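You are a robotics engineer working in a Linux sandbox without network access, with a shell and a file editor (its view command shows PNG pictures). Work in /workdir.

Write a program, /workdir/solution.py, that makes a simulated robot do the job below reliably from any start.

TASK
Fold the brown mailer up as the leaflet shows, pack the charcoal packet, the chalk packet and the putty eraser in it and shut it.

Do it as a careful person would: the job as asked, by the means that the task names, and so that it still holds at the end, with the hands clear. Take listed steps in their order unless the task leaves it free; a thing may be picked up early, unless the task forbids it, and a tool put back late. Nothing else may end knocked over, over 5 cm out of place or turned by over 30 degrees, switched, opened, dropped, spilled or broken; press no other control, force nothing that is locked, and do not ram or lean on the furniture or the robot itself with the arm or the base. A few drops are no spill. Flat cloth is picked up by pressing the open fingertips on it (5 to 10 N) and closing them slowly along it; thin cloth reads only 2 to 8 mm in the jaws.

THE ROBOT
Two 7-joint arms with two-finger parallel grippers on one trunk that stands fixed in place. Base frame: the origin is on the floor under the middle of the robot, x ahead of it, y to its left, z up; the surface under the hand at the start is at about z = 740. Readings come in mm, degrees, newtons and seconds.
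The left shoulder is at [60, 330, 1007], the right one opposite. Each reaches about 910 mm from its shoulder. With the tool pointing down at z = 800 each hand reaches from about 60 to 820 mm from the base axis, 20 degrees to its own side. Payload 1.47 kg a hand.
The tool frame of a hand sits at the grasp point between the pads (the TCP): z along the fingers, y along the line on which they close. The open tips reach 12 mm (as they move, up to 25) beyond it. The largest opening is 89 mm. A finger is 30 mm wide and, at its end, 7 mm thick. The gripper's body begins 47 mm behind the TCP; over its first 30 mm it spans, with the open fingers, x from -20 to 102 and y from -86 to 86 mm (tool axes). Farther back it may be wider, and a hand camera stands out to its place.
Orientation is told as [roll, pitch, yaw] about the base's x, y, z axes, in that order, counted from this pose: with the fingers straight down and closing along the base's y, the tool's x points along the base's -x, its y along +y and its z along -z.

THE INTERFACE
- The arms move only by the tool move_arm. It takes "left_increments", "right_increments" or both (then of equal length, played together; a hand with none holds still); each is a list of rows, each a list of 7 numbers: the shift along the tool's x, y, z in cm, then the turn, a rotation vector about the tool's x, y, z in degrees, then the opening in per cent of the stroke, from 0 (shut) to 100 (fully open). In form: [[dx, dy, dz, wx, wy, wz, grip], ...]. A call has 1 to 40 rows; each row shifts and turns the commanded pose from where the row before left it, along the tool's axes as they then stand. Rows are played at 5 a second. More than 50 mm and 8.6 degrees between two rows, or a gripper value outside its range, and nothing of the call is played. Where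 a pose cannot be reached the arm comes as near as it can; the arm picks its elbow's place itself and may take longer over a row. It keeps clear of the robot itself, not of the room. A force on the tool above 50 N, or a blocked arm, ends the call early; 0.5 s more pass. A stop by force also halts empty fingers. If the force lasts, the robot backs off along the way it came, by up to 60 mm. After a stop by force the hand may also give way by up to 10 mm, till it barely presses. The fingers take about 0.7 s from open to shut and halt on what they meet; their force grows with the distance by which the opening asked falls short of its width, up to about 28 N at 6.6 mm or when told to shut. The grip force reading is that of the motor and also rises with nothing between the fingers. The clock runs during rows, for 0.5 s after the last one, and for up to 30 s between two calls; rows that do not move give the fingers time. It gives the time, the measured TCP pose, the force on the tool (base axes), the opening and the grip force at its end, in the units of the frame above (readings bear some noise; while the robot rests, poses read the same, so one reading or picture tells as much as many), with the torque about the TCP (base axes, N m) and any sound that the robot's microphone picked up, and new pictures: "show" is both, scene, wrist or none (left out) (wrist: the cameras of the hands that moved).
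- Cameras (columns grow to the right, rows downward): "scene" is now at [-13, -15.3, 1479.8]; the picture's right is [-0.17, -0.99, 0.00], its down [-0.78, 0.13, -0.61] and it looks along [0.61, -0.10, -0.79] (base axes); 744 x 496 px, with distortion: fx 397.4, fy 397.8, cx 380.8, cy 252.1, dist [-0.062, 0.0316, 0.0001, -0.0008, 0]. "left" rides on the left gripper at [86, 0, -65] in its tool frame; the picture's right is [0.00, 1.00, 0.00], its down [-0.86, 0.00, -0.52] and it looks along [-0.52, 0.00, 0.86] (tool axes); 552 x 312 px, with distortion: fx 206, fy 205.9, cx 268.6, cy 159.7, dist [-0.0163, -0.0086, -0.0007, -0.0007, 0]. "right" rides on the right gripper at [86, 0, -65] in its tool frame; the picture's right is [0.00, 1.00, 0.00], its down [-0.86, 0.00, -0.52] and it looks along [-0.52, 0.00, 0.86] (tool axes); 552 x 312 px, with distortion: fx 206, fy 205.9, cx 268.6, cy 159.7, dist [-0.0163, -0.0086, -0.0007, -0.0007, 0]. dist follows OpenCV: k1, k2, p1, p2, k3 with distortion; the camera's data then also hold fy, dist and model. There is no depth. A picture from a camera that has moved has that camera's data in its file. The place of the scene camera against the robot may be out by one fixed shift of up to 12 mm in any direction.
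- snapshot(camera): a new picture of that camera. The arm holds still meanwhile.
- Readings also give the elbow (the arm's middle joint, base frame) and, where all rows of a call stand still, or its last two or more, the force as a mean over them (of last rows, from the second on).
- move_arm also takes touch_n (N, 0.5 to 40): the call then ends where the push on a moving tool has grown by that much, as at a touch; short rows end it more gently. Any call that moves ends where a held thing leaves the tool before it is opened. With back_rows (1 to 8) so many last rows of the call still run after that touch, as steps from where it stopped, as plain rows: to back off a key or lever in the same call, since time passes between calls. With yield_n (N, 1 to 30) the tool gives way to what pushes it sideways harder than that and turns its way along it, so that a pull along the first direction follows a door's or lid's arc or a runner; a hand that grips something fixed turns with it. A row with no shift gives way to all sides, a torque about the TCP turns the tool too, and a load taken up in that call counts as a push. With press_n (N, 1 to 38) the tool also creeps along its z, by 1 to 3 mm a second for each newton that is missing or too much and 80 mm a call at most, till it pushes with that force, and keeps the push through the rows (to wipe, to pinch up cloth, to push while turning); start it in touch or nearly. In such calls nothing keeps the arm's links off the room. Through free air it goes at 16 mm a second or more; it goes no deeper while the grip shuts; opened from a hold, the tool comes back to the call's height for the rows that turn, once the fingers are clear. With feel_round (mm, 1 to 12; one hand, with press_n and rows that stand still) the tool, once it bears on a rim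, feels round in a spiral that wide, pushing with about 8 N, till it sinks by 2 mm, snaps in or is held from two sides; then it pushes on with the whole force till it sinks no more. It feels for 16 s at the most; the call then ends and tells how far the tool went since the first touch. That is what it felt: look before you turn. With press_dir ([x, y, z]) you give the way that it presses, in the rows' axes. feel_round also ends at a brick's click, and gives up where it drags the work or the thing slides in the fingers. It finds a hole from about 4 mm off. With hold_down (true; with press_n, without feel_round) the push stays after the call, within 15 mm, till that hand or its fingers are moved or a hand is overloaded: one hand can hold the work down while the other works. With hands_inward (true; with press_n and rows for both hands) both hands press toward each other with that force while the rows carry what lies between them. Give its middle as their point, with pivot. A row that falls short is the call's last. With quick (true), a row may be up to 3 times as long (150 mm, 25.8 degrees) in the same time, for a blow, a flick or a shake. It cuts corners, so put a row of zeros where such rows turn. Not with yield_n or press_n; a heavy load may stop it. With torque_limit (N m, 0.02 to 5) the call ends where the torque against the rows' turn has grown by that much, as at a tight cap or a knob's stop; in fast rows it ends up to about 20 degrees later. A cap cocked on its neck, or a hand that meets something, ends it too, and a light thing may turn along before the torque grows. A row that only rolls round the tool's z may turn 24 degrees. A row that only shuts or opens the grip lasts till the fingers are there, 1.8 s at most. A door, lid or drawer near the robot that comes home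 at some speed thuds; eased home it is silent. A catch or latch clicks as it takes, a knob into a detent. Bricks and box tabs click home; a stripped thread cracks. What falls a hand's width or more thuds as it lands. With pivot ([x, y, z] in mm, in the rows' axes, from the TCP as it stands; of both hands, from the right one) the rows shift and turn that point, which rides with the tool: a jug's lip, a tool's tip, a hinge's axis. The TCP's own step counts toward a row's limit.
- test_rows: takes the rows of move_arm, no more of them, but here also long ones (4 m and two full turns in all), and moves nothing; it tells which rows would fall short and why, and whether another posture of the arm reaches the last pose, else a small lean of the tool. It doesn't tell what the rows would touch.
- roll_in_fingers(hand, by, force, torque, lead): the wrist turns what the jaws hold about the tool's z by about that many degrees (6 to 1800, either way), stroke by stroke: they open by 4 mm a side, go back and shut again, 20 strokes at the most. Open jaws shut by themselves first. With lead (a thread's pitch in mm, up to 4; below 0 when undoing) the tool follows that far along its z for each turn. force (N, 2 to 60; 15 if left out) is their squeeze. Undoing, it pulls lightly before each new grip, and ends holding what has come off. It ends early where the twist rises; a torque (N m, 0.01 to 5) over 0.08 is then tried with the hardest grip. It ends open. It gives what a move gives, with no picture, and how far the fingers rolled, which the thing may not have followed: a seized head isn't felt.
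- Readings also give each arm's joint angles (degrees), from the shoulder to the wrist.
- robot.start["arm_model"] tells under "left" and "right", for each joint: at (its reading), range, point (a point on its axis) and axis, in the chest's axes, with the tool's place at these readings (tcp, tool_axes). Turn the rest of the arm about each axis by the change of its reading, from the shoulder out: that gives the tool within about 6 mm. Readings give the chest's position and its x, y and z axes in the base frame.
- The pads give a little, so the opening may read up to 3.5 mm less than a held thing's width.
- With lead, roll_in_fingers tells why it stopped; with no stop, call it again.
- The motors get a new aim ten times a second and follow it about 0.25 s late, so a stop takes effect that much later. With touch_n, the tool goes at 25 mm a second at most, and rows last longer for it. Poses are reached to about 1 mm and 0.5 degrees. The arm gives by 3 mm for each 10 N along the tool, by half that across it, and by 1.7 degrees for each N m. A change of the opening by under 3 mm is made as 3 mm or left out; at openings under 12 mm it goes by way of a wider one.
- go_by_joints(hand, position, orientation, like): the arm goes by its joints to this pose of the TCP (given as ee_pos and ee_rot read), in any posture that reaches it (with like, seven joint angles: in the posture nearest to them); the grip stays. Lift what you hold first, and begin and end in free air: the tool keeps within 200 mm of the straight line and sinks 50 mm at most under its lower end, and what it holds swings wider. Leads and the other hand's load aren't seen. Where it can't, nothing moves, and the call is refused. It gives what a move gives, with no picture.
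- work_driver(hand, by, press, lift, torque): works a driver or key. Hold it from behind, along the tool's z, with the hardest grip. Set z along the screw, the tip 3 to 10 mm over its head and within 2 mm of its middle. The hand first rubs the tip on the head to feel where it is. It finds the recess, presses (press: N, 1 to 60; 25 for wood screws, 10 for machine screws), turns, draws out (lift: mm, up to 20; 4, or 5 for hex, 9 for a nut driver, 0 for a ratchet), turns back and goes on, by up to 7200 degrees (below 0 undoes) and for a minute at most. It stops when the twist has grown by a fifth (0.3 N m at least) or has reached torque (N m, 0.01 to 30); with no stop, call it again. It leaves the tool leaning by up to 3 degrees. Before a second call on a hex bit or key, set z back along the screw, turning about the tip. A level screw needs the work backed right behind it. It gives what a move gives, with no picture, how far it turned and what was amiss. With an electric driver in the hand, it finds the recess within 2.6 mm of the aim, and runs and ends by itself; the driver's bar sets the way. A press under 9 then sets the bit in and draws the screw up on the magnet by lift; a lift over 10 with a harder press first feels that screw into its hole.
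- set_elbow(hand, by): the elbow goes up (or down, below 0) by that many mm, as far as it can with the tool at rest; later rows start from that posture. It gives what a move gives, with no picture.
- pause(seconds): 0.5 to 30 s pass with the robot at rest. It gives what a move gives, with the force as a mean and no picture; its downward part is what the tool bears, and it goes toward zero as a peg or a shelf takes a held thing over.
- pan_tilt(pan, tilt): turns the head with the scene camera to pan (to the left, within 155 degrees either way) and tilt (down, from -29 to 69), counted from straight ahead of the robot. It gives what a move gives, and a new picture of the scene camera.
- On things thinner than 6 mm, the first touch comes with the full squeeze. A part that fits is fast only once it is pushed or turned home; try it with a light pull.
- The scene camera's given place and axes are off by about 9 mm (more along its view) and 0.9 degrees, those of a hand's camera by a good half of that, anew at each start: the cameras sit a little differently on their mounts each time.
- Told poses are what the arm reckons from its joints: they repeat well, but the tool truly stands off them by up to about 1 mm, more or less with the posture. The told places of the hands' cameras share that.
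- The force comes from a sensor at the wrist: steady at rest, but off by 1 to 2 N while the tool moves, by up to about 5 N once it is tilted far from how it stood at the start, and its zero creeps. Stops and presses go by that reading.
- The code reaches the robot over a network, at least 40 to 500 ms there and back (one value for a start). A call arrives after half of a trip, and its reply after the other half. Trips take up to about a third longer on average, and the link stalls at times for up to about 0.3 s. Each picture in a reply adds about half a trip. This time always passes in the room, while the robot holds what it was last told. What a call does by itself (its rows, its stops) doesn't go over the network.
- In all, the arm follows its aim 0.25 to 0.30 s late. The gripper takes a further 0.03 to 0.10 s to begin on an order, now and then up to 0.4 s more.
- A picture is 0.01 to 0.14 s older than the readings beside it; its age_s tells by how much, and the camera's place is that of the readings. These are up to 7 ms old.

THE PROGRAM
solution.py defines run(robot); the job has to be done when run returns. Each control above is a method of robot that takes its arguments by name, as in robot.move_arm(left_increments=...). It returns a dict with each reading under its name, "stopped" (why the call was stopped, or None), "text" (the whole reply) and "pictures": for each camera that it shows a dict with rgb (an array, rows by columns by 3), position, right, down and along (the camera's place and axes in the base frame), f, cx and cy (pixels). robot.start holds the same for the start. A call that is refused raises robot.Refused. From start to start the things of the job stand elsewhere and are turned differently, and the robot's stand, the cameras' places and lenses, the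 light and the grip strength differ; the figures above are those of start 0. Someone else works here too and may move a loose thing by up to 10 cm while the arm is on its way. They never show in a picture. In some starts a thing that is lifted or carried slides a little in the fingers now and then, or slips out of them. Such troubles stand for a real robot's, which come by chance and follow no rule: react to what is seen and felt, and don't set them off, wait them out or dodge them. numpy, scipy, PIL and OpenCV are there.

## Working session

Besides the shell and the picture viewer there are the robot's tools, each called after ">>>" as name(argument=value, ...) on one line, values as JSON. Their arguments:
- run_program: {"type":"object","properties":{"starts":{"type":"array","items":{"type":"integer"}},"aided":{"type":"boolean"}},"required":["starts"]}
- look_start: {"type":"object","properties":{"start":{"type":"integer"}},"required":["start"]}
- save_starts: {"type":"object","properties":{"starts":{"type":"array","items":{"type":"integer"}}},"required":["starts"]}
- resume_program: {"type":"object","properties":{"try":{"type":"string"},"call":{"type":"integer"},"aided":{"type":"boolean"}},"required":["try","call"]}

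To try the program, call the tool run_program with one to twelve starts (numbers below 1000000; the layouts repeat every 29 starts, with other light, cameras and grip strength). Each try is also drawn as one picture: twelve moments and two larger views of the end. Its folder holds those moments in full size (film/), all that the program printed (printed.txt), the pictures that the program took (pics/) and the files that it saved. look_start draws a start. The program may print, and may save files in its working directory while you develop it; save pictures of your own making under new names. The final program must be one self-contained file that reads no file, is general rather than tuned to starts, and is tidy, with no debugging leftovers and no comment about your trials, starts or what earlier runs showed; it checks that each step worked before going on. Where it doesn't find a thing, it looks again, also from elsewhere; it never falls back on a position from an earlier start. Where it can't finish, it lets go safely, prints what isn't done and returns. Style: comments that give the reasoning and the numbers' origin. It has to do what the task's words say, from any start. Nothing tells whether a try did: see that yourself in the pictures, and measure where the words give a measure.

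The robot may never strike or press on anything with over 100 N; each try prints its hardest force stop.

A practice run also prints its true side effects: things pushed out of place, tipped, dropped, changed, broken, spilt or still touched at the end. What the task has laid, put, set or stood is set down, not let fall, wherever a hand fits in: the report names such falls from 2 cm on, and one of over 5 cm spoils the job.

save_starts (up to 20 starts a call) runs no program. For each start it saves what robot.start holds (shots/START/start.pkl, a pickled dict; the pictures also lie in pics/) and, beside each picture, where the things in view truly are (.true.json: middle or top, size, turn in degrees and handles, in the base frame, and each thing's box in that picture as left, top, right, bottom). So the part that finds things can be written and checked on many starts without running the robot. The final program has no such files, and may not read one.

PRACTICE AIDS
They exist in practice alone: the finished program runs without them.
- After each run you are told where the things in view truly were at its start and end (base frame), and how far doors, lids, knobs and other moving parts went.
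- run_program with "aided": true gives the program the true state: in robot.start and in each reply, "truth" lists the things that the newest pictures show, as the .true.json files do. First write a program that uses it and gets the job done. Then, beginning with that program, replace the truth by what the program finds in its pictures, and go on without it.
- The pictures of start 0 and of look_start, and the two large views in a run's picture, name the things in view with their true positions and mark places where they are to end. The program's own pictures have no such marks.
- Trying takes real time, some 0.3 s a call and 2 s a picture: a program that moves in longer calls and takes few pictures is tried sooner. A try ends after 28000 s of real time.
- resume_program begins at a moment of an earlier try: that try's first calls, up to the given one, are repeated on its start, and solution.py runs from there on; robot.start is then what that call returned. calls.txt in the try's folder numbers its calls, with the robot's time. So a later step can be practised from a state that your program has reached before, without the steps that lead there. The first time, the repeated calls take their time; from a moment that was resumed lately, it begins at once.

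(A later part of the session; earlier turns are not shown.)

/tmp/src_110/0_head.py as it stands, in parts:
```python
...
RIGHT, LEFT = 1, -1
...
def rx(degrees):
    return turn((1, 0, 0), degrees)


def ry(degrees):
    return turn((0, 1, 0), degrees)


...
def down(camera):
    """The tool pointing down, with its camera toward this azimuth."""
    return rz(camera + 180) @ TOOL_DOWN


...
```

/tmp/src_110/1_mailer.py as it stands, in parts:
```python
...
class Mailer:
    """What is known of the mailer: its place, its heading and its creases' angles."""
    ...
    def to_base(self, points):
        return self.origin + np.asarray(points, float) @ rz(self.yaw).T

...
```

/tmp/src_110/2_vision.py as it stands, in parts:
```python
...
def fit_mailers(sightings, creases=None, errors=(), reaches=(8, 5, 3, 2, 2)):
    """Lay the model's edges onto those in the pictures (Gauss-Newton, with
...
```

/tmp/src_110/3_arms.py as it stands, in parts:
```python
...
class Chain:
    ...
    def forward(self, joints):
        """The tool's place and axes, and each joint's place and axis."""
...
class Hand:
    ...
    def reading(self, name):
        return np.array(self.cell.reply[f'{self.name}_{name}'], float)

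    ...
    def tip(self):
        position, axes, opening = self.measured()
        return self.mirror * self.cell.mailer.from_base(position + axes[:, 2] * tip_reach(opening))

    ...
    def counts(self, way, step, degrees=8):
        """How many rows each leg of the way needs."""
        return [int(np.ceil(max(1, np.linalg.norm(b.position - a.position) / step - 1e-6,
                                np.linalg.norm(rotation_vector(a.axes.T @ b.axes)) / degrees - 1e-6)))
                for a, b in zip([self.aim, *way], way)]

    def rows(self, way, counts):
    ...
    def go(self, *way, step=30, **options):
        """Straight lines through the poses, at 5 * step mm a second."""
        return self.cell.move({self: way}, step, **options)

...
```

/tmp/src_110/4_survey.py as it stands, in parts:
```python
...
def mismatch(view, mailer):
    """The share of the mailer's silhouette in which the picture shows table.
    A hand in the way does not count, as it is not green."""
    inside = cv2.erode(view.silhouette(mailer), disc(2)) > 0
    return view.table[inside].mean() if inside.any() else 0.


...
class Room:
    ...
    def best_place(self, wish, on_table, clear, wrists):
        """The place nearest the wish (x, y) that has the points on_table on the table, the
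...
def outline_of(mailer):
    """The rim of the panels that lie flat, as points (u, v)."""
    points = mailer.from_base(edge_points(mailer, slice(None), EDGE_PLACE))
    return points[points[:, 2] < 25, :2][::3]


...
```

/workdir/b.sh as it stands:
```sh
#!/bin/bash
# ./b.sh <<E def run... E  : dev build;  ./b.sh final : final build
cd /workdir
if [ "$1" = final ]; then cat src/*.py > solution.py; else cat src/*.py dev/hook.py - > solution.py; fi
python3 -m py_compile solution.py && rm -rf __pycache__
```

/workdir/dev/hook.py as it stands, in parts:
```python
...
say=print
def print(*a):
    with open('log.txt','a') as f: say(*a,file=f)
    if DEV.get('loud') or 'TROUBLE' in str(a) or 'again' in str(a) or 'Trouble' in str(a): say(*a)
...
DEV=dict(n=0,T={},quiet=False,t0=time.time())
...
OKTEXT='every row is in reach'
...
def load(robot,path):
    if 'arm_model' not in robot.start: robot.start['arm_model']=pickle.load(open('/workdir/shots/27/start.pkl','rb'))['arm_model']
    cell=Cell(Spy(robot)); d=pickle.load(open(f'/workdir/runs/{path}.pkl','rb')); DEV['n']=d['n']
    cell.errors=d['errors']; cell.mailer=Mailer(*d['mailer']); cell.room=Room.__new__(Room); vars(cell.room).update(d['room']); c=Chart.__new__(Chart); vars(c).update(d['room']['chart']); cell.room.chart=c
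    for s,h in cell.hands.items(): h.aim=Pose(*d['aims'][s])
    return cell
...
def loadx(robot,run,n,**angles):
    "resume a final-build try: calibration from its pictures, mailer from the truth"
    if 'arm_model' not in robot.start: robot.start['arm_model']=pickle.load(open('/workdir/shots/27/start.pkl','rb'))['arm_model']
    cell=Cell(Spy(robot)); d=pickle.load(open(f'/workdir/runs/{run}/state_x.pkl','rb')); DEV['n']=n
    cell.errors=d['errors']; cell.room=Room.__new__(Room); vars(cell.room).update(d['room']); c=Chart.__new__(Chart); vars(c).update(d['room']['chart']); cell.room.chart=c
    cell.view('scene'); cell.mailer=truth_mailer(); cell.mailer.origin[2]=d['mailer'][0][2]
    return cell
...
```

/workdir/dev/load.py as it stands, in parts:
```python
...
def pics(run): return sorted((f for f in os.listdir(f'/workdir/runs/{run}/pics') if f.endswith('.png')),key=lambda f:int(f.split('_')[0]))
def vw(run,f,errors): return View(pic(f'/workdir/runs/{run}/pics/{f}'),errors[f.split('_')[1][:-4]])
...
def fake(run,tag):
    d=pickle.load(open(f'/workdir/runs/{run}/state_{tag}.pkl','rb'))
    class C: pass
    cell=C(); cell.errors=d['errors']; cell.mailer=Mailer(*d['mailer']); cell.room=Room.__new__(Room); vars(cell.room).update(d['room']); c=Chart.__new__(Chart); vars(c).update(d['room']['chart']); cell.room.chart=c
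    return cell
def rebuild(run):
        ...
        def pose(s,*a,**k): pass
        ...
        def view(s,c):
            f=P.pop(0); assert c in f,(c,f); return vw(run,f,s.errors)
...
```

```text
truly, at the start (base frame, mm): brown mailer middle [328.0, 266.0, 741.0], turned -90.0 degrees; charcoal packet middle [429.0, -275.0, 757.0], turned -139.0 degrees; brown mailer inside top [332.0, 266.0, 743.0], turned -90.0 degrees; chalk packet middle [376.0, -207.0, 757.0], turned -142.0 degrees; putty eraser middle [326.0, -142.0, 757.0], turned -146.0 degrees; goods board middle [379.0, -210.0, 750.0], turned -142.0 degrees; brown mailer right back ear middle [414.0, 153.0, 741.0], turned to 0.0 degrees (shut 90.0, open 0.0); brown mailer right lid wing middle [501.0, 156.0, 741.0], turned to 0.0 degrees (shut 90.0, open 0.0); brown mailer back wall middle [416.0, 266.0, 741.0], turned to -0.0 degrees (shut 90.0, open 0.0); brown mailer right outer wall middle [327.0, 136.0, 741.0], turned to -0.0 degrees (shut 90.0, open 0.0); brown mailer lid middle [502.0, 265.0, 741.0], turned to -0.0 degrees (shut 90.0, open 0.0); brown mailer right wall top middle [327.0, 96.0, 741.0], turned to 0.0 degrees (shut 90.0, open 0.0); brown mailer right inner wall middle [327.0, 58.0, 741.0], turned to 0.0 degrees (shut 90.0, open 0.0); brown mailer tuck flap middle [585.0, 265.0, 741.0], turned to -0.0 degrees (shut 90.0, open 0.0); brown mailer right front ear middle [241.0, 154.0, 741.0], turned to -0.0 degrees (shut 90.0, open 0.0); brown mailer left back ear middle [415.0, 379.0, 741.0], turned to 0.0 degrees (shut 90.0, open 0.0)
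truly, at the end (base frame, mm): brown mailer right wall top middle [450.0, 63.0, 815.0], turned to 88.2 degrees (shut 90.0, open 0.0); brown mailer left wall top middle [419.0, 241.0, 814.0], turned to 92.4 degrees (shut 90.0, open 0.0); goods board middle [379.0, -210.0, 750.0], turned -142.0 degrees; brown mailer right outer wall middle [450.0, 60.0, 778.0], turned to 89.6 degrees (shut 90.0, open 0.0); brown mailer right inner wall middle [449.0, 67.0, 779.0], turned to 91.2 degrees (shut 90.0, open 0.0); brown mailer left outer wall middle [419.0, 244.0, 778.0], turned to 89.6 degrees (shut 90.0, open 0.0); brown mailer left inner wall middle [420.0, 237.0, 779.0], turned to 87.1 degrees (shut 90.0, open 0.0); brown mailer lid middle [435.0, 152.0, 813.0], turned to 91.2 degrees (shut 90.0, open 0.0); brown mailer front wall middle [383.0, 143.0, 778.0], turned to 89.3 degrees (shut 90.0, open 0.0); brown mailer back wall middle [485.0, 160.0, 778.0], turned to 91.0 degrees (shut 90.0, open 0.0)
truly, parts that move: brown mailer right back ear turns from 90 (shut) to 0 (open) degrees: 0 at the start, -3.7 to 140.4 on the way, 89.5 at the end; brown mailer right lid wing turns from 90 (shut) to 0 (open) degrees: 0 at the start, 0 to 160.1 on the way, 95.5 at the end; brown mailer back wall turns from 90 (shut) to 0 (open) degrees: -0 at the start, -0 to 91.1 on the way, 91 at the end; brown mailer right outer wall turns from 90 (shut) to 0 (open) degrees: -0 at the start, -0.1 to 90.3 on the way, 89.6 at the end; brown mailer lid turns from 90 (shut) to 0 (open) degrees: -0 at the start, -2.6 to 91.5 on the way, 91.2 at the end; brown mailer right wall top turns from 90 (shut) to 0 (open) degrees: 0 at the start, -0.3 to 99 on the way, 88.2 at the end; brown mailer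 right inner wall turns from 90 (shut) to 0 (open) degrees: 0 at the start, 0 to 108.9 on the way, 91.2 at the end; brown mailer tuck flap turns from 90 (shut) to 0 (open) degrees: -0 at the start, -0 to 131.9 on the way, 88.5 at the end
The mailer is folded, packed and shut.

start 3324: the program ran to its end; ended at 1040 s after 513 calls; force stops 0; side effects: none; picture: runs/110_start3324/film.png
truly, at the start (base frame, mm): brown mailer middle [382.0, 70.0, 741.0], turned -107.0 degrees; charcoal packet middle [571.0, -184.0, 757.0], turned -6.0 degrees; brown mailer inside top [386.0, 68.0, 743.0], turned -107.0 degrees; chalk packet middle [557.0, -269.0, 757.0], turned -9.0 degrees; putty eraser middle [544.0, -350.0, 757.0], turned -13.0 degrees; brown mailer back wall middle [466.0, 44.0, 741.0], turned to -0.0 degrees (shut 90.0, open 0.0); brown mailer front wall middle [298.0, 95.0, 741.0], turned to -0.0 degrees (shut 90.0, open 0.0); brown mailer right outer wall middle [344.0, -55.0, 741.0], turned to -0.0 degrees (shut 90.0, open 0.0); brown mailer right back ear middle [432.0, -63.0, 741.0], turned to 0.0 degrees (shut 90.0, open 0.0); brown mailer right front ear middle [266.0, -13.0, 741.0], turned to -0.0 degrees (shut 90.0, open 0.0); brown mailer left outer wall middle [419.0, 194.0, 741.0], turned to -0.0 degrees (shut 90.0, open 0.0); brown mailer left back ear middle [497.0, 153.0, 741.0], turned to 0.0 degrees (shut 90.0, open 0.0); brown mailer left front ear middle [331.0, 202.0, 741.0], turned to -0.0 degrees (shut 90.0, open 0.0); brown mailer right wall top middle [333.0, -93.0, 741.0], turned to 0.0 degrees (shut 90.0, open 0.0); brown mailer lid middle [549.0, 19.0, 741.0], turned to -0.0 degrees (shut 90.0, open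 0.0); brown mailer left wall top middle [431.0, 232.0, 741.0], turned to 0.0 degrees (shut 90.0, open 0.0)
truly, at the end (base frame, mm): brown mailer right wall top middle [424.0, 43.0, 815.0], turned to 89.4 degrees (shut 90.0, open 0.0); brown mailer left wall top middle [425.0, 224.0, 814.0], turned to 91.3 degrees (shut 90.0, open 0.0); brown mailer right outer wall middle [424.0, 40.0, 778.0], turned to 89.6 degrees (shut 90.0, open 0.0); brown mailer left outer wall middle [425.0, 227.0, 778.0], turned to 89.6 degrees (shut 90.0, open 0.0); brown mailer left inner wall middle [425.0, 220.0, 779.0], turned to 88.2 degrees (shut 90.0, open 0.0); brown mailer lid middle [425.0, 134.0, 812.0], turned to 91.5 degrees (shut 90.0, open 0.0); brown mailer front wall middle [373.0, 134.0, 778.0], turned to 89.3 degrees (shut 90.0, open 0.0); goods board middle [558.0, -265.0, 750.0], turned -9.0 degrees; brown mailer back wall middle [475.0, 133.0, 778.0], turned to 91.0 degrees (shut 90.0, open 0.0)
truly, parts that move: brown mailer back wall turns from 90 (shut) to 0 (open) degrees: -0 at the start, -0 to 91.1 on the way, 91 at the end; brown mailer front wall turns from 90 (shut) to 0 (open) degrees: -0 at the start, -0 to 134 on the way, 89.3 at the end; brown mailer right outer wall turns from 90 (shut) to 0 (open) degrees: -0 at the start, -0 to 90.3 on the way, 89.6 at the end; brown mailer right back ear turns from 90 (shut) to 0 (open) degrees: 0 at the start, -3.7 to 139.6 on the way, 89.5 at the end; brown mailer right front ear turns from 90 (shut) to 0 (open) degrees: -0 at the start, -1.4 to 149.2 on the way, 89.5 at the end; brown mailer left outer wall turns from 90 (shut) to 0 (open) degrees: -0 at the start, -0 to 90.2 on the way, 89.6 at the end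; brown mailer left back ear turns from 90 (shut) to 0 (open) degrees: 0 at the start, -1.3 to 139 on the way, 89.5 at the end; brown mailer left front ear turns from 90 (shut) to 0 (open) degrees: -0 at the start, -1.4 to 137 on the way, 89.5 at the end
The mailer is folded, packed and shut.

start 3345: the program ran to its end; ended at 1114 s after 560 calls; force stops 0; side effects: none; picture: runs/110_start3345/film.png
truly, at the start (base frame, mm): brown mailer middle [463.0, 54.0, 741.0], turned -63.0 degrees; charcoal packet middle [669.0, -288.0, 757.0], turned -48.0 degrees; brown mailer inside top [467.0, 56.0, 743.0], turned -63.0 degrees; chalk packet middle [602.0, -341.0, 757.0], turned -51.0 degrees; putty eraser middle [538.0, -393.0, 757.0], turned -55.0 degrees; brown mailer front wall middle [385.0, 15.0, 741.0], turned to -0.0 degrees (shut 90.0, open 0.0); brown mailer left front ear middle [335.0, 116.0, 741.0], turned to -0.0 degrees (shut 90.0, open 0.0); brown mailer left outer wall middle [404.0, 170.0, 741.0], turned to -0.0 degrees (shut 90.0, open 0.0); brown mailer right front ear middle [437.0, -85.0, 741.0], turned to -0.0 degrees (shut 90.0, open 0.0); brown mailer back wall middle [542.0, 94.0, 741.0], turned to -0.0 degrees (shut 90.0, open 0.0); brown mailer right outer wall middle [522.0, -61.0, 741.0], turned to -0.0 degrees (shut 90.0, open 0.0); brown mailer left wall top middle [386.0, 206.0, 741.0], turned to 0.0 degrees (shut 90.0, open 0.0); brown mailer right inner wall middle [558.0, -132.0, 741.0], turned to 0.0 degrees (shut 90.0, open 0.0); brown mailer left back ear middle [489.0, 194.0, 741.0], turned to 0.0 degrees (shut 90.0, open 0.0); brown mailer right wall top middle [540.0, -97.0, 741.0], turned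 to 0.0 degrees (shut 90.0, open 0.0); goods board middle [605.0, -339.0, 750.0], turned -51.0 degrees
truly, at the end (base frame, mm): brown mailer middle [441.0, 115.0, 741.0], turned -89.0 degrees; brown mailer right wall top middle [442.0, 25.0, 815.0], turned to 89.9 degrees (shut 90.0, open 0.0); brown mailer left wall top middle [440.0, 205.0, 814.0], turned to 91.2 degrees (shut 90.0, open 0.0); brown mailer right outer wall middle [442.0, 22.0, 778.0], turned to 89.6 degrees (shut 90.0, open 0.0); brown mailer left outer wall middle [440.0, 209.0, 778.0], turned to 89.6 degrees (shut 90.0, open 0.0); brown mailer left inner wall middle [440.0, 202.0, 779.0], turned to 88.2 degrees (shut 90.0, open 0.0); brown mailer lid middle [441.0, 115.0, 812.0], turned to 91.5 degrees (shut 90.0, open 0.0); brown mailer front wall middle [389.0, 115.0, 778.0], turned to 89.3 degrees (shut 90.0, open 0.0); brown mailer back wall middle [492.0, 116.0, 778.0], turned to 91.0 degrees (shut 90.0, open 0.0); goods board middle [605.0, -339.0, 750.0], turned -51.0 degrees
truly, parts that move: brown mailer front wall turns from 90 (shut) to 0 (open) degrees: -0 at the start, -0 to 133.5 on the way, 89.3 at the end; brown mailer left front ear turns from 90 (shut) to 0 (open) degrees: -0 at the start, -0 to 139.5 on the way, 89.5 at the end; brown mailer left outer wall turns from 90 (shut) to 0 (open) degrees: -0 at the start, -0 to 90.3 on the way, 89.6 at the end; brown mailer right front ear turns from 90 (shut) to 0 (open) degrees: -0 at the start, -0 to 147.5 on the way, 89.5 at the end; brown mailer back wall turns from 90 (shut) to 0 (open) degrees: -0 at the start, -0 to 91.1 on the way, 91 at the end; brown mailer right outer wall turns from 90 (shut) to 0 (open) degrees: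 -0 at the start, -0 to 90.3 on the way, 89.6 at the end; brown mailer left wall top turns from 90 (shut) to 0 (open) degrees: 0 at the start, -0.1 to 99.5 on the way, 91.2 at the end; brown mailer right inner wall turns from 90 (shut) to 0 (open) degrees: 0 at the start, 0 to 108.9 on the way, 89.6 at the end
The charcoal packet: it has moved. Trying again.
The mailer is folded, packed and shut.
```

```bash
cd /workdir && sed -n 1,135p src/5_fold.py && sed -n 50,134p runs/110_start3089/calls.txt | tr '\n' ';'
```

```text
# ---------------------------------------------------------- folding the box up
#
# A crease springs back to about 0.6 of the angle it was bent to, and a little
# less far if it is held there. So each is bent well past square, and held.

WALLS = {'front': 2, 'back': 2}  # how unsure the two long walls are once they stand
UPRIGHT_LID = {'lid': 4}


def holding(hand, spot, axes, opening=0.):
    """The poses over, near and on a spot (u, v) at which the hand holds the card down."""
    corner = abs(axes[2, 0]) * 12 + abs(axes[2, 1]) * (opening / 2 + 5)  # how far it hangs below the tip
    return [hand.pose((*spot, CARD + corner + height), axes, opening) for height in (110, 25, 1)]


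def hold(hand, poses, newtons):
    hand.go(*poses)
    hand.press(newtons)
    if hand.force()[2] < newtons / 2:
        raise Trouble(f'the {hand.name} hand does not bear on the card')


def check_wall(cell, wall):
    """A long wall should rest near 78 degrees; the ears draw it upright later."""
    gauge(cell, wall, (78, 45, 15))
    look(cell, {'front': 8, 'back': 8})
    if cell.mailer.angles[wall] < 62:
        raise Trouble(f'the {wall} wall does not stay up')


def raise_front_edge(cell, worker, holder, back_hold):
    """Nothing gets under card that lies flat. So one pad is pushed against the front
    wall's edge and lifts it by friction, until the crease keeps a gap of 14 mm or more."""
    def pad(v, w):
        return worker.pose((30, v, w), rx(4) @ down(0), WIDE, (0, WIDE / 2, 0))

    # Bent by 11 mm, finger and arm push with about 10 N.
    for push in (11, 13, 9, 15, 11):
        worker.go(pad(-135, 120), pad(-135, 50))
        holder.go(back_hold()[0])
        look(cell, {'front': 8})
        worker.go(pad(-133, 6), pad(-132, 3), step=10)
        worker.go(pad(-132, -4), step=1.5, touch_n=2)
        floor = min(worker.tip()[2] - 3.6, 2)  # the tips' middle is 3.1 mm above the pad's corner
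        hold(holder, back_hold()[1:], 32)
        radius = 72.8 - push
        arc = [pad(-HALF_DEPTH - (radius - 0.08 * a) * np.cos(np.radians(a)),
                   floor + (radius - 0.08 * a) * np.sin(np.radians(a)) + 0.08 * a) for a in range(0, 51, 5)]
        worker.go(pad(-130, floor), *arc, step=4)
        worker.sync()
        worker.go(worker.shifted((0, -45, 0)))
        worker.sync()
        cell.mailer.angles['front'] = 15
        look(cell, {'front': 15})
        if cell.mailer.angles['front'] > 11:
            return
        holder.release()
    raise Trouble('the front wall does not come off the table')


def fold_front_wall(cell):
    worker, holder = cell.hands[RIGHT], cell.hands[LEFT]

    def back_hold():
        return holding(holder, (-26, 80), lean(15, 40, 180))

    def base_hold():
        return holding(holder, (-10, 34), lean(20, 45, 180))

    def finger(tip, tilt=30):
        """Close to the robot, the tilted wrist would meet the trunk. It then swings out to the
        right as well, in the finger's own plane, with the finger's lower corner as high as before."""
        aside = np.interp(cell.mailer.origin[0], (345, 385), (24, 0)) * np.interp(tilt, (8, 30), (0, 1))
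        return worker.pose(tip, rx(tilt) @ ry(aside) @ down(0), 0, (0, -6, 13 * np.tan(np.radians(aside))))

    def under():
        return [finger((30, -135, 30)), finger((30, -130, 8)), finger((30, -108, 8))]

    def rocked(angle):
        hinge = np.array([0, HALF_DEPTH, CARD / 2])
        return finger(hinge + rx(-angle) @ (on({'front': 35}, 'front', 30, -106.5) - hinge), 30 - angle / 3)

    def folded(angle):
        return finger(on({'front': angle}, 'front', 30, -106.5), np.interp(angle, (20, 130), (30, 8)))

    holder.prepare(*back_hold(), *base_hold())
    worker.prepare(finger((30, -90, 120), 4), finger((30, -90, 5), 4),
                   *under(), rocked(45), folded(30), folded(132))
    if cell.mailer.angles.get('back', 0) < 11:
        raise_front_edge(cell, worker, holder, back_hold)
        worker.go(worker.pose((30, -90, 110), rx(15) @ down(0), WIDE), finger((30, -135, 110), 15), step=15)
        # With the back wall held, lifting the front wall rocks the base up. That bends the
        # back crease, so that the tuck later stands off the table and a finger gets under it.
        worker.go(*under(), step=15)
        worker.go(*map(rocked, range(0, 46, 5)), *map(rocked, range(40, 4, -5)), finger((30, -140, 30)), step=10)
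        holder.release()
        cell.mailer.angles.update(front=22, back=17)
    hold(holder, base_hold(), 25)
    look(cell, {'front': 10, 'back': 10})
    if cell.mailer.angles['back'] < 11:
        raise Trouble('the back crease has not taken a bend')
    # Past 132 degrees the ears would jam on the side flaps; the arm gives by the other 4.
    worker.go(*under(), step=15)
    worker.go(*map(folded, range(32, 137, 8)), step=8)
    cell.wait(25)
    worker.go(*map(folded, range(128, 50, -12)), step=12)
    worker.go(worker.shifted((0, -15, 60)), worker.shifted((100, 0, 140)))
    check_wall(cell, 'front')
    holder.release()
    holder.withdraw((80, 0, 100))
    worker.withdraw()


def fold_back_wall(cell):
    """A finger goes under the tuck from the left and swings it over, with the lid and the back wall."""
    worker, holder = cell.hands[LEFT], cell.hands[RIGHT]

    def flap_hold():
        """The lid outweighs the base and rocks it up, so it takes two fingers, one near
        each edge of the side flap (98 mm wide), to lay the base flat."""
        return holding(holder, (190, 3), lean(0, 20, 0), 60)

    def under():
        return [worker.pose(tip, lean(0, 55, 180)) for tip in ((150, 255, 130), (110, 255, 16), (62, 255, 16))]

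    def folded(angle, u=58):
        """As the tuck comes over toward the robot, the wrist trails behind, clear of the shoulder."""
        azimuth = np.interp(angle, (70, 130), (0, 25))
        return worker.pose(on({'back': angle}, 'tuck', u, 248, -8), lean(azimuth, 55, azimuth + 180))

    holder.prepare(*flap_hold())
    worker.prepare(*under(), *map(folded, (50, 80, 110, 140)))
    hold(holder, flap_hold(), 28)
    look(cell, {'front': 2, 'back': 4})
    worker.go(*under(), step=20)
50 88.0 s go_by_joints;51 88.1 s test_rows;52 91.5 s move_arm;53 94.8 s move_arm;54 94.8 s snapshot;55 94.9 s snapshot;56 95.0 s snapshot;57 97.0 s move_arm;58 98.4 s move_arm;59 99.9 s move_arm;60 101.7 s move_arm;61 103.1 s move_arm;62 104.6 s move_arm;63 110.4 s move_arm;64 111.6 s move_arm;65 111.7 s snapshot;66 111.8 s snapshot;67 111.9 s snapshot;68 114.2 s move_arm;69 116.0 s move_arm;70 118.2 s move_arm;71 121.2 s move_arm;72 122.7 s move_arm;73 124.9 s move_arm;74 127.1 s move_arm;75 128.2 s go_by_joints;76 128.2 s test_rows;77 130.5 s go_by_joints;78 130.6 s test_rows;79 131.6 s go_by_joints;80 131.7 s test_rows;81 134.0 s go_by_joints;82 134.1 s test_rows;83 137.6 s move_arm;84 140.9 s move_arm;85 140.9 s snapshot;86 141.1 s snapshot;87 141.2 s snapshot;88 143.1 s move_arm;89 144.6 s move_arm;90 146.0 s move_arm;91 147.9 s move_arm;92 149.3 s move_arm;93 150.7 s move_arm;94 156.6 s move_arm;95 158.4 s move_arm;96 158.5 s snapshot;97 158.6 s snapshot;98 158.7 s snapshot;99 161.0 s move_arm;100 162.9 s move_arm;101 164.3 s move_arm;102 166.7 s move_arm;103 168.2 s move_arm;104 170.4 s move_arm;105 172.6 s move_arm;106 173.7 s go_by_joints;107 173.8 s test_rows;108 176.0 s go_by_joints;109 176.1 s test_rows;110 184.6 s go_by_joints;111 184.6 s test_rows;112 188.0 s move_arm;113 191.3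 s move_arm;114 191.3 s snapshot;115 191.4 s snapshot;116 191.6 s snapshot;117 193.5 s move_arm;118 195.0 s move_arm;119 196.4 s move_arm;120 198.3 s move_arm;121 199.7 s move_arm;122 201.2 s move_arm;123 207.0 s move_arm;124 208.0 s move_arm;125 208.1 s snapshot;126 208.2 s snapshot;127 208.3 s snapshot;128 211.4 s move_arm;129 213.1 s move_arm;130 215.3 s move_arm;131 217.7 s move_arm;132 219.1 s move_arm;133 221.4 s move_arm;134 223.6 s move_arm;
```

View /workdir/runs/110_start3089/film.png

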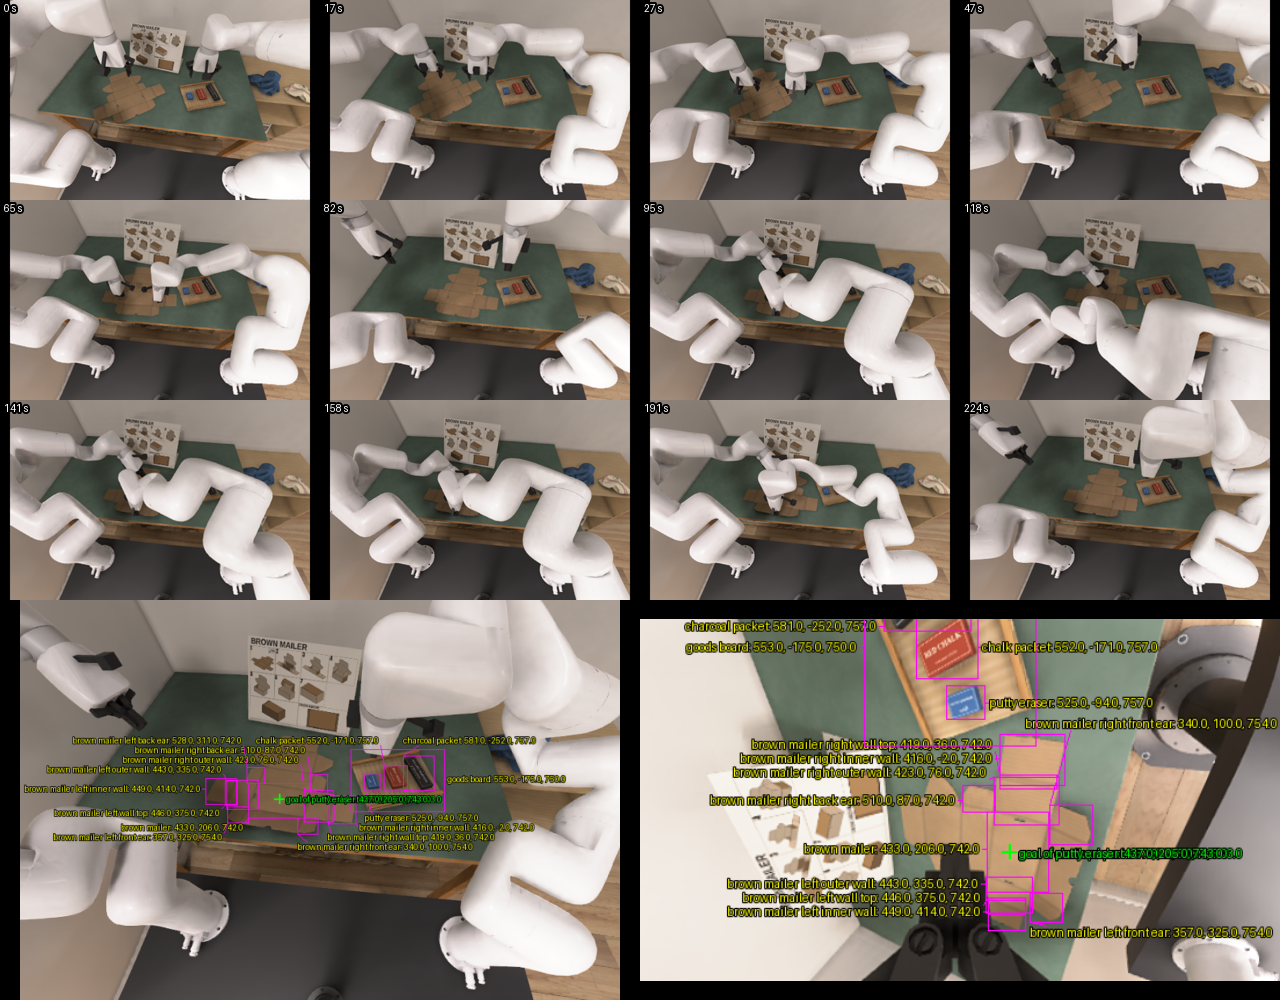

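```bash
cd /workdir && python - <<'E'
exec(open('dev/load.py').read())
c=rebuild('110_start3089'); print(c.mailer.origin,c.mailer.yaw)
cell=fake('110_start3089','x'); o=outline_of(cell.mailer)
print(cell.room.best_place((450, 120), [*o, (30, -142)],[*o, *((u, 305) for u in range(-200, 81, 40))], [(30, -225)]))
for r in sorted(glob.glob('runs/*/state_survey.pkl'))[-45:]:
    d=pickle.load(open(r,'rb'))['mailer']; m=Mailer(*d); w=m.to_base((30,-225,0))[:2]
    if np.linalg.norm(w-(60,330))<225: print(r,d[0],round(d[1]),np.linalg.norm(w-(60,330)).round(),w)
E
./b.sh <<'E'
def run(robot):
    DEV['aided']=True; DEV['loud']=True
    cell=loadx(robot,'110_start3089',68)
    w,h=cell.hands[RIGHT],cell.hands[LEFT]
    print(cell.mailer.origin,cell.mailer.yaw,w.tip(),w.reading('joint angles'),h.reading('joint angles'),h.reading('elbow'))
    for tilt,aside in ((30,0),(30,6),(30,12),(30,18),(30,24),(27,0),(24,0)):
        def finger(tip,tilt=tilt): return w.pose(tip, rx(tilt) @ ry(aside) @ down(0), 0, (0, -6, 13 * np.tan(np.radians(aside))))
        path=[finger((30, -135, 30)), finger((30, -130, 8)), finger((30, -108, 8))]
        print(tilt,aside,robot.test_rows(right_increments=w.rows(path,w.counts(path,15)))['text'][:300])
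    aside=0
    def finger(tip,tilt=30): return w.pose(tip, rx(tilt) @ down(0), 0, (0, -6, 0))
    try: w.go(finger((30, -135, 30)), finger((30, -130, 8)), finger((30, -108, 8)),step=15)
    except Trouble as e: print(e)
    print(w.tip(),w.reading('joint angles'),w.reading('elbow'))
    print(w.chain.forward(np.radians(w.reading('joint angles')))[2]); print(h.chain.forward(np.radians(h.reading('joint angles')))[2])
    cell.view('scene')
E
```

```text
[438.2 298.4 740. ] -54.746465198751245
[440. 200. -95.]
runs/076_start17/state_survey.pkl [344.4 219.8 740. ] -77 205.0 [132.5 138.3]
runs/076_start6/state_survey.pkl [401.1 245.9 740. ] -82 191.0 [182.9 183.2]
runs/077_start17/state_survey.pkl [354.8 220.3 740. ] -81 190.0 [137.  156.5]
runs/084_start19/state_survey.pkl [399.3 292.5 740. ] -70 197.0 [197.6 188.4]
runs/085_start7/state_survey.pkl [333.9 190.8 740. ] -84 199.0 [113.1 138.1]
runs/087_start17/state_survey.pkl [344.8 220.2 740. ] -77 205.0 [132.9 138.8]
runs/087_start36/state_survey.pkl [329.8 191.2 740. ] -85 196.0 [108.6 140. ]
runs/087_start7/state_survey.pkl [334.4 191.5 740. ] -85 196.0 [113.1 141. ]
runs/099_start316/state_survey.pkl [343.8 221.1 740. ] -77 201.0 [131.1 141.9]
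runs/099_start616/state_survey.pkl [329.  192.1 740. ] -85 195.0 [107.8 140.9]
runs/104_start316/state_survey.pkl [343.6 220.9 740. ] -77 201.0 [130.9 141.7]
runs/104_start36/state_survey.pkl [334.8 190.6 740. ] -85 198.0 [113.6 139.5]
runs/104_start616/state_survey.pkl [329.6 191.9 740. ] -84 197.0 [108.9 138.7]
runs/104_start7/state_survey.pkl [331.  190.1 740. ] -85 197.0 [109.7 139.3]
runs/107_start1108/state_survey.pkl [401.7 250.3 740. ] -82 187.0 [183.2 188.8]
```

>>> resume_program(try="110_start3089", call=68, aided=true)

```text
start 3089: the program ran to its end; ended at 117 s after 10 calls; force stops 0; side effects: mailer back is still touched; mailer front is still touched; picture: runs/111_start3089/film.png
truly, at the start (base frame, mm): brown mailer middle [439.0, 296.0, 741.0], turned -55.0 degrees; charcoal packet middle [581.0, -252.0, 757.0], turned -157.0 degrees; brown mailer inside top [442.0, 299.0, 743.0], turned -55.0 degrees; chalk packet middle [552.0, -171.0, 757.0], turned -161.0 degrees; putty eraser middle [525.0, -94.0, 757.0], turned -164.0 degrees; goods board middle [553.0, -175.0, 750.0], turned -161.0 degrees; brown mailer front wall middle [367.0, 246.0, 741.0], turned to 0.0 degrees (shut 90.0, open 0.0); brown mailer left front ear middle [303.0, 338.0, 741.0], turned to -0.0 degrees (shut 90.0, open 0.0); brown mailer right inner wall middle [560.0, 126.0, 741.0], turned to 0.0 degrees (shut 90.0, open 0.0); brown mailer right front ear middle [434.0, 154.0, 741.0], turned to -0.0 degrees (shut 90.0, open 0.0); brown mailer left outer wall middle [364.0, 402.0, 741.0], turned to -0.0 degrees (shut 90.0, open 0.0); brown mailer right outer wall middle [514.0, 191.0, 741.0], turned to -0.0 degrees (shut 90.0, open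 0.0); brown mailer back wall middle [511.0, 348.0, 741.0], turned to -0.0 degrees (shut 90.0, open 0.0); brown mailer right wall top middle [537.0, 158.0, 741.0], turned to 0.0 degrees (shut 90.0, open 0.0); brown mailer left wall top middle [340.0, 435.0, 741.0], turned to 0.0 degrees (shut 90.0, open 0.0); brown mailer left back ear middle [444.0, 438.0, 741.0], turned to 0.0 degrees (shut 90.0, open 0.0)
truly, at the end (base frame, mm): brown mailer middle [442.0, 202.0, 743.0], turned -94.0 degrees; charcoal packet middle [581.0, -252.0, 757.0], turned -157.0 degrees; brown mailer inside top [446.0, 201.0, 745.0], turned -94.0 degrees; chalk packet middle [552.0, -171.0, 757.0], turned -161.0 degrees; putty eraser middle [525.0, -94.0, 757.0], turned -164.0 degrees; brown mailer back wall middle [530.0, 195.0, 741.0], turned to 2.1 degrees (shut 90.0, open 0.0); brown mailer front wall middle [359.0, 208.0, 762.0], turned to 24.7 degrees (shut 90.0, open 0.0); brown mailer right front ear middle [352.0, 95.0, 761.0], turned to 0.0 degrees (shut 90.0, open 0.0); brown mailer lid middle [616.0, 189.0, 741.0], turned to 0.0 degrees (shut 90.0, open 0.0); brown mailer right back ear middle [520.0, 83.0, 742.0], turned to 0.1 degrees (shut 90.0, open 0.0); brown mailer left back ear middle [537.0, 308.0, 742.0], turned to 0.1 degrees (shut 90.0, open 0.0); brown mailer right lid wing middle [607.0, 80.0, 742.0], turned to 0.1 degrees (shut 90.0, open 0.0); brown mailer right outer wall middle [433.0, 72.0, 744.0], turned to 0.4 degrees (shut 90.0, open 0.0); brown mailer left front ear middle [368.0, 320.0, 761.0], turned to 0.0 degrees (shut 90.0, open 0.0); brown mailer left lid wing middle [623.0, 297.0, 742.0], turned to 0.0 degrees (shut 90.0, open 0.0); brown mailer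 left outer wall middle [452.0, 331.0, 744.0], turned to 0.4 degrees (shut 90.0, open 0.0)
truly, parts that move: brown mailer front wall turns from 90 (shut) to 0 (open) degrees: 0 at the start, 0 to 45.6 on the way, 24.7 at the end; brown mailer left front ear turns from 90 (shut) to 0 (open) degrees: -0 at the start, -0 to -0 on the way, 0 at the end; brown mailer right inner wall turns from 90 (shut) to 0 (open) degrees: 0 at the start, 0 to 0 on the way, 0 at the end; brown mailer right front ear turns from 90 (shut) to 0 (open) degrees: -0 at the start, -0 to -0 on the way, 0 at the end; brown mailer left outer wall turns from 90 (shut) to 0 (open) degrees: -0 at the start, -0 to 0.6 on the way, 0.4 at the end; brown mailer right outer wall turns from 90 (shut) to 0 (open) degrees: -0 at the start, -0 to 0.6 on the way, 0.4 at the end; brown mailer back wall turns from 90 (shut) to 0 (open) degrees: -0 at the start, -0 to 2.1 on the way, 2.1 at the end; brown mailer right wall top turns from 90 (shut) to 0 (open) degrees: 0 at the start, 0 to 0.1 on the way, 0.1 at the end
[442.2 201.8 740. ] -94.20690801132201 [  26.1 -141.2  107.8] [108.1  28.4 -42.9 106.6   5.9  47.9 160.7] [-53.   53.7  59.8 117.7  -9.5  44.7 -87.7] [ 248.   503.7 1159. ]
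30 0 every row is in reach
30 6 every row is in reach
30 12 every row is in reach
30 18 every row is in reach
30 24 every row is in reach
27 0 every row is in reach
24 0 every row is in reach
[  29.3 -115.2    7.2] [120.4  50.8 -52.9 111.9  17.8  30.1 160.2] [ -29.1  -95.9 1167.2]
[[  59.5 -330.  1006.9]
 [  59.5 -330.  1006.9]
 [ -55.5 -134.2 1192. ]
 [ -29.6  -95.7 1167.5]
 [ 164.1  120.9  970.3]
 [ 164.1  120.9  970.3]
 [ 239.2  187.3  898.5]]
[[  59.5  330.  1007. ]
 [  59.5  330.  1007. ]
 [ 201.5  518.5 1180.5]
 [ 247.2  503.8 1159.3]
 [ 498.4  349.7  968.2]
 [ 498.4  349.7  968.2]
 [ 553.3  278.1  884.3]]
```

```bash
cd /workdir && cat > /tmp/a.py <<'E'
exec(open('dev/load.py').read())
run='110_start3089'; cell=fake(run,'x'); P=[p for p in pics(run) if int(p.split('_')[0])>30]; print(P)
m=Mailer((442,202,cell.mailer.origin[2]),-94)
ims=[]
for i in range(0,len(P),3):
    V=[vw(run,f,cell.errors) for f in P[i:i+3]]
    for f0 in (0,15):
        m.angles['front']=f0
        f=fit_mailers([(m,V)],{'front':15}); M=f.mailers[0]; print(P[i],f0,M.origin[:2],round(M.yaw,1),round(M.angles['front']),f.count,round(f.spread,2),round(mismatch(V[0],M),3))
    print('    right cam',V[1].picture['position'],V[1].picture['along'])
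E
python /tmp/a.py; ./b.sh <<'E'
def run(robot):
    say('\n'.join(l for l in robot.start['text'].split('\n') if 'reach' in l or 'angles' in l or 'ee_' in l or 'elbow' in l or 'stop' in l))
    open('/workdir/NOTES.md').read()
    robot.snapshot(camera='scene')
E
```

```text
['034_scene.png', '035_right.png', '036_left.png', '042_scene.png', '043_right.png', '044_left.png', '050_scene.png', '051_right.png', '052_left.png', '066_scene.png', '067_right.png', '068_left.png', '079_scene.png', '080_right.png', '081_left.png', '103_scene.png', '104_right.png', '105_left.png', '116_scene.png', '117_right.png', '118_left.png', '136_scene.png', '137_right.png', '138_left.png', '148_scene.png', '149_right.png', '150_left.png']
034_scene.png 0 [442.7 207.8] -92.7 -4 6 0.32 0.34
034_scene.png 15 [447.6 213.9] -93.2 0 8 0.24 0.317
    right cam [462.2 263.9 878.5] [ 0.3 -0.4 -0.9]
042_scene.png 0 [442.6 211.3] -88.5 0 244 0.33 0.0
042_scene.png 15 [442.6 211.3] -88.5 0 243 0.33 0.0
    right cam [435.  154.7 873. ] [-0.1 -0.5 -0.9]
050_scene.png 0 [439.5 203. ] -94.0 0 249 0.32 0.0
050_scene.png 15 [439.5 203. ] -94.0 0 249 0.32 0.0
    right cam [433.8 155.1 872.1] [-0.1 -0.5 -0.9]
066_scene.png 0 [440.  203.8] -94.2 0 282 0.3 0.0
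066_scene.png 15 [440.  203.8] -94.2 0 282 0.3 0.0
    right cam [334.9  94.2 869.7] [ 0.1  0.5 -0.9]
079_scene.png 0 [441.8 203.9] -94.8 17 194 0.36 0.0
079_scene.png 15 [441.8 203.9] -94.8 17 194 0.36 0.0
    right cam [335.7  94.1 866.3] [ 0.1  0.5 -0.9]
103_scene.png 0 [437.6 205.6] -94.7 17 269 0.31 0.0
103_scene.png 15 [437.6 205.6] -94.7 17 269 0.31 0.0
    right cam [335.4  97.1 869.9] [ 0.1  0.5 -0.9]
116_scene.png 0 [437.9 204.9] -94.8 19 199 0.32 0.0
116_scene.png 15 [437.9 204.9] -94.8 19 200 0.32 0.0
    right cam [333.8  98.9 867.9] [ 0.1  0.5 -0.9]
136_scene.png 0 [434.3 207. ] -94.7 19 321 0.29 0.0
136_scene.png 15 [434.3 207. ] -94.7 19 320 0.3 0.0
    right cam [332.8  97.8 870.1] [ 0.1  0.5 -0.8]
148_scene.png 0 [434.4 206.2] -94.7 20 242 0.29 0.0
148_scene.png 15 [434.4 206.2] -94.7 20 242 0.3 0.0
    right cam [330.   99.5 868.6] [ 0.1  0.5 -0.9]
```

>>> resume_program(try="110_start3089", call=69)

```text
start 3089: the program ran to its end; ended at 116 s after 1 calls; force stops 0; side effects: mailer back is still touched; picture: runs/112_start3089/film.png
truly, at the start (base frame, mm): brown mailer middle [439.0, 296.0, 741.0], turned -55.0 degrees; charcoal packet middle [581.0, -252.0, 757.0], turned -157.0 degrees; brown mailer inside top [442.0, 299.0, 743.0], turned -55.0 degrees; chalk packet middle [552.0, -171.0, 757.0], turned -161.0 degrees; putty eraser middle [525.0, -94.0, 757.0], turned -164.0 degrees; goods board middle [553.0, -175.0, 750.0], turned -161.0 degrees; brown mailer front wall middle [367.0, 246.0, 741.0], turned to 0.0 degrees (shut 90.0, open 0.0); brown mailer left front ear middle [303.0, 338.0, 741.0], turned to -0.0 degrees (shut 90.0, open 0.0); brown mailer right inner wall middle [560.0, 126.0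, 741.0], turned to 0.0 degrees (shut 90.0, open 0.0); brown mailer right front ear middle [434.0, 154.0, 741.0], turned to -0.0 degrees (shut 90.0, open 0.0); brown mailer left outer wall middle [364.0, 402.0, 741.0], turned to -0.0 degrees (shut 90.0, open 0.0); brown mailer right outer wall middle [514.0, 191.0, 741.0], turned to -0.0 degrees (shut 90.0, open 0.0); brown mailer back wall middle [511.0, 348.0, 741.0], turned to -0.0 degrees (shut 90.0, open 0.0); brown mailer right wall top middle [537.0, 158.0, 741.0], turned to 0.0 degrees (shut 90.0, open 0.0); brown mailer left wall top middle [340.0, 435.0, 741.0], turned to 0.0 degrees (shut 90.0, open 0.0); brown mailer left back ear middle [444.0, 438.0, 741.0], turned to 0.0 degrees (shut 90.0, open 0.0)
truly, at the end (base frame, mm): brown mailer middle [442.0, 202.0, 742.0], turned -94.0 degrees; charcoal packet middle [581.0, -252.0, 757.0], turned -157.0 degrees; brown mailer inside top [446.0, 201.0, 743.0], turned -94.0 degrees; chalk packet middle [552.0, -171.0, 757.0], turned -161.0 degrees; putty eraser middle [525.0, -94.0, 757.0], turned -164.0 degrees; brown mailer back wall middle [530.0, 195.0, 741.0], turned to 0.0 degrees (shut 90.0, open 0.0); brown mailer front wall middle [357.0, 208.0, 753.0], turned to 18.1 degrees (shut 90.0, open 0.0); brown mailer lid middle [616.0, 189.0, 741.0], turned to 0.0 degrees (shut 90.0, open 0.0); brown mailer right back ear middle [520.0, 83.0, 742.0], turned to 0.1 degrees (shut 90.0, open 0.0); brown mailer right front ear middle [349.0, 95.0, 752.0], turned to 0.0 degrees (shut 90.0, open 0.0); brown mailer left back ear middle [537.0, 308.0, 742.0], turned to 0.1 degrees (shut 90.0, open 0.0); brown mailer right lid wing middle [607.0, 80.0, 742.0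], turned to 0.1 degrees (shut 90.0, open 0.0); brown mailer right outer wall middle [433.0, 72.0, 742.0], turned to 0.5 degrees (shut 90.0, open 0.0); brown mailer left lid wing middle [623.0, 297.0, 742.0], turned to 0.0 degrees (shut 90.0, open 0.0); brown mailer left front ear middle [366.0, 320.0, 752.0], turned to 0.0 degrees (shut 90.0, open 0.0); brown mailer left outer wall middle [452.0, 331.0, 742.0], turned to 0.6 degrees (shut 90.0, open 0.0)
truly, parts that move: brown mailer front wall turns from 90 (shut) to 0 (open) degrees: 0 at the start, 0 to 18.1 on the way, 18.1 at the end; brown mailer left front ear turns from 90 (shut) to 0 (open) degrees: -0 at the start, -0 to -0 on the way, 0 at the end; brown mailer right inner wall turns from 90 (shut) to 0 (open) degrees: 0 at the start, 0 to 0 on the way, 0 at the end; brown mailer right front ear turns from 90 (shut) to 0 (open) degrees: -0 at the start, -0 to -0 on the way, 0 at the end; brown mailer left outer wall turns from 90 (shut) to 0 (open) degrees: -0 at the start, -0 to 0.6 on the way, 0.6 at the end; brown mailer right outer wall turns from 90 (shut) to 0 (open) degrees: -0 at the start, -0 to 0.5 on the way, 0.5 at the end; brown mailer back wall turns from 90 (shut) to 0 (open) degrees: -0 at the start, -0 to -0 on the way, 0 at the end; brown mailer right wall top turns from 90 (shut) to 0 (open) degrees: 0 at the start, 0 to 0.1 on the way, 0.1 at the end
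left_ee_pos: [523.4, 186.0, 770.3]
left_ee_rot: [11.2, 38.7, 89.5]
left_joint angles: [-53.0, 53.7, 59.8, 117.7, -9.5, 44.6, -87.7]
left_elbow: [248.0, 503.7, 1159.0]
right_ee_pos: [288.4, 187.1, 800.8]
right_ee_rot: [-27.5, 0.1, 85.3]
right_joint angles: [122.1, 44.2, -53.2, 111.9, 11.5, 35.3, 164.7]
right_elbow: [-24.8, -116.1, 1195.0]
right hand out of reach, approached as far as the arm can: row 6 (row 6: the arm would meet the other arm; short by 13.0 mm and 2.0 degrees)
```

```bash
cd /workdir && ./b.sh <<'E'
def run(robot):
    DEV['aided']=True; DEV['loud']=True
    cell=loadx(robot,'110_start3089',68)
    w,h=cell.hands[RIGHT],cell.hands[LEFT]
    for x,y,yaw in ((442,0,-95),(442,0,-85),(400,0,-95),(400,0,-82),(345,0,-85)):
      out=[]
      for aside in (0,12,24):
        last=None
        for y in range(150,330,10):
            cell.mailer=Mailer((x,y,740),yaw)
            def finger(tip,tilt=30): return w.pose(tip, rx(tilt) @ ry(aside*np.interp(tilt,(8,30),(0,1))) @ down(0), 0, (0, -6, 13 * np.tan(np.radians(aside))))
            path=[finger((30,-135,110),15),finger((30, -135, 30)), finger((30, -130, 8)), finger((30, -108, 8))]
            t=robot.test_rows(right_increments=w.rows(path,w.counts(path,15)))['text']
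            if OKTEXT not in t: break
            last=y
        m=Mailer((x,last or 0,740),yaw)
        out.append(f"aside {aside}: y<={last} d{np.linalg.norm(m.to_base((30,-225,0))[:2]-(60,330)):.0f} {re.findall(r'would meet ([a-z ]*)',t)[:1] or t[:60]}")
      print(x,yaw,*out,sep=' | ') if False else say(x,yaw,' | '.join(out))
E
```

```text
(no output)
```

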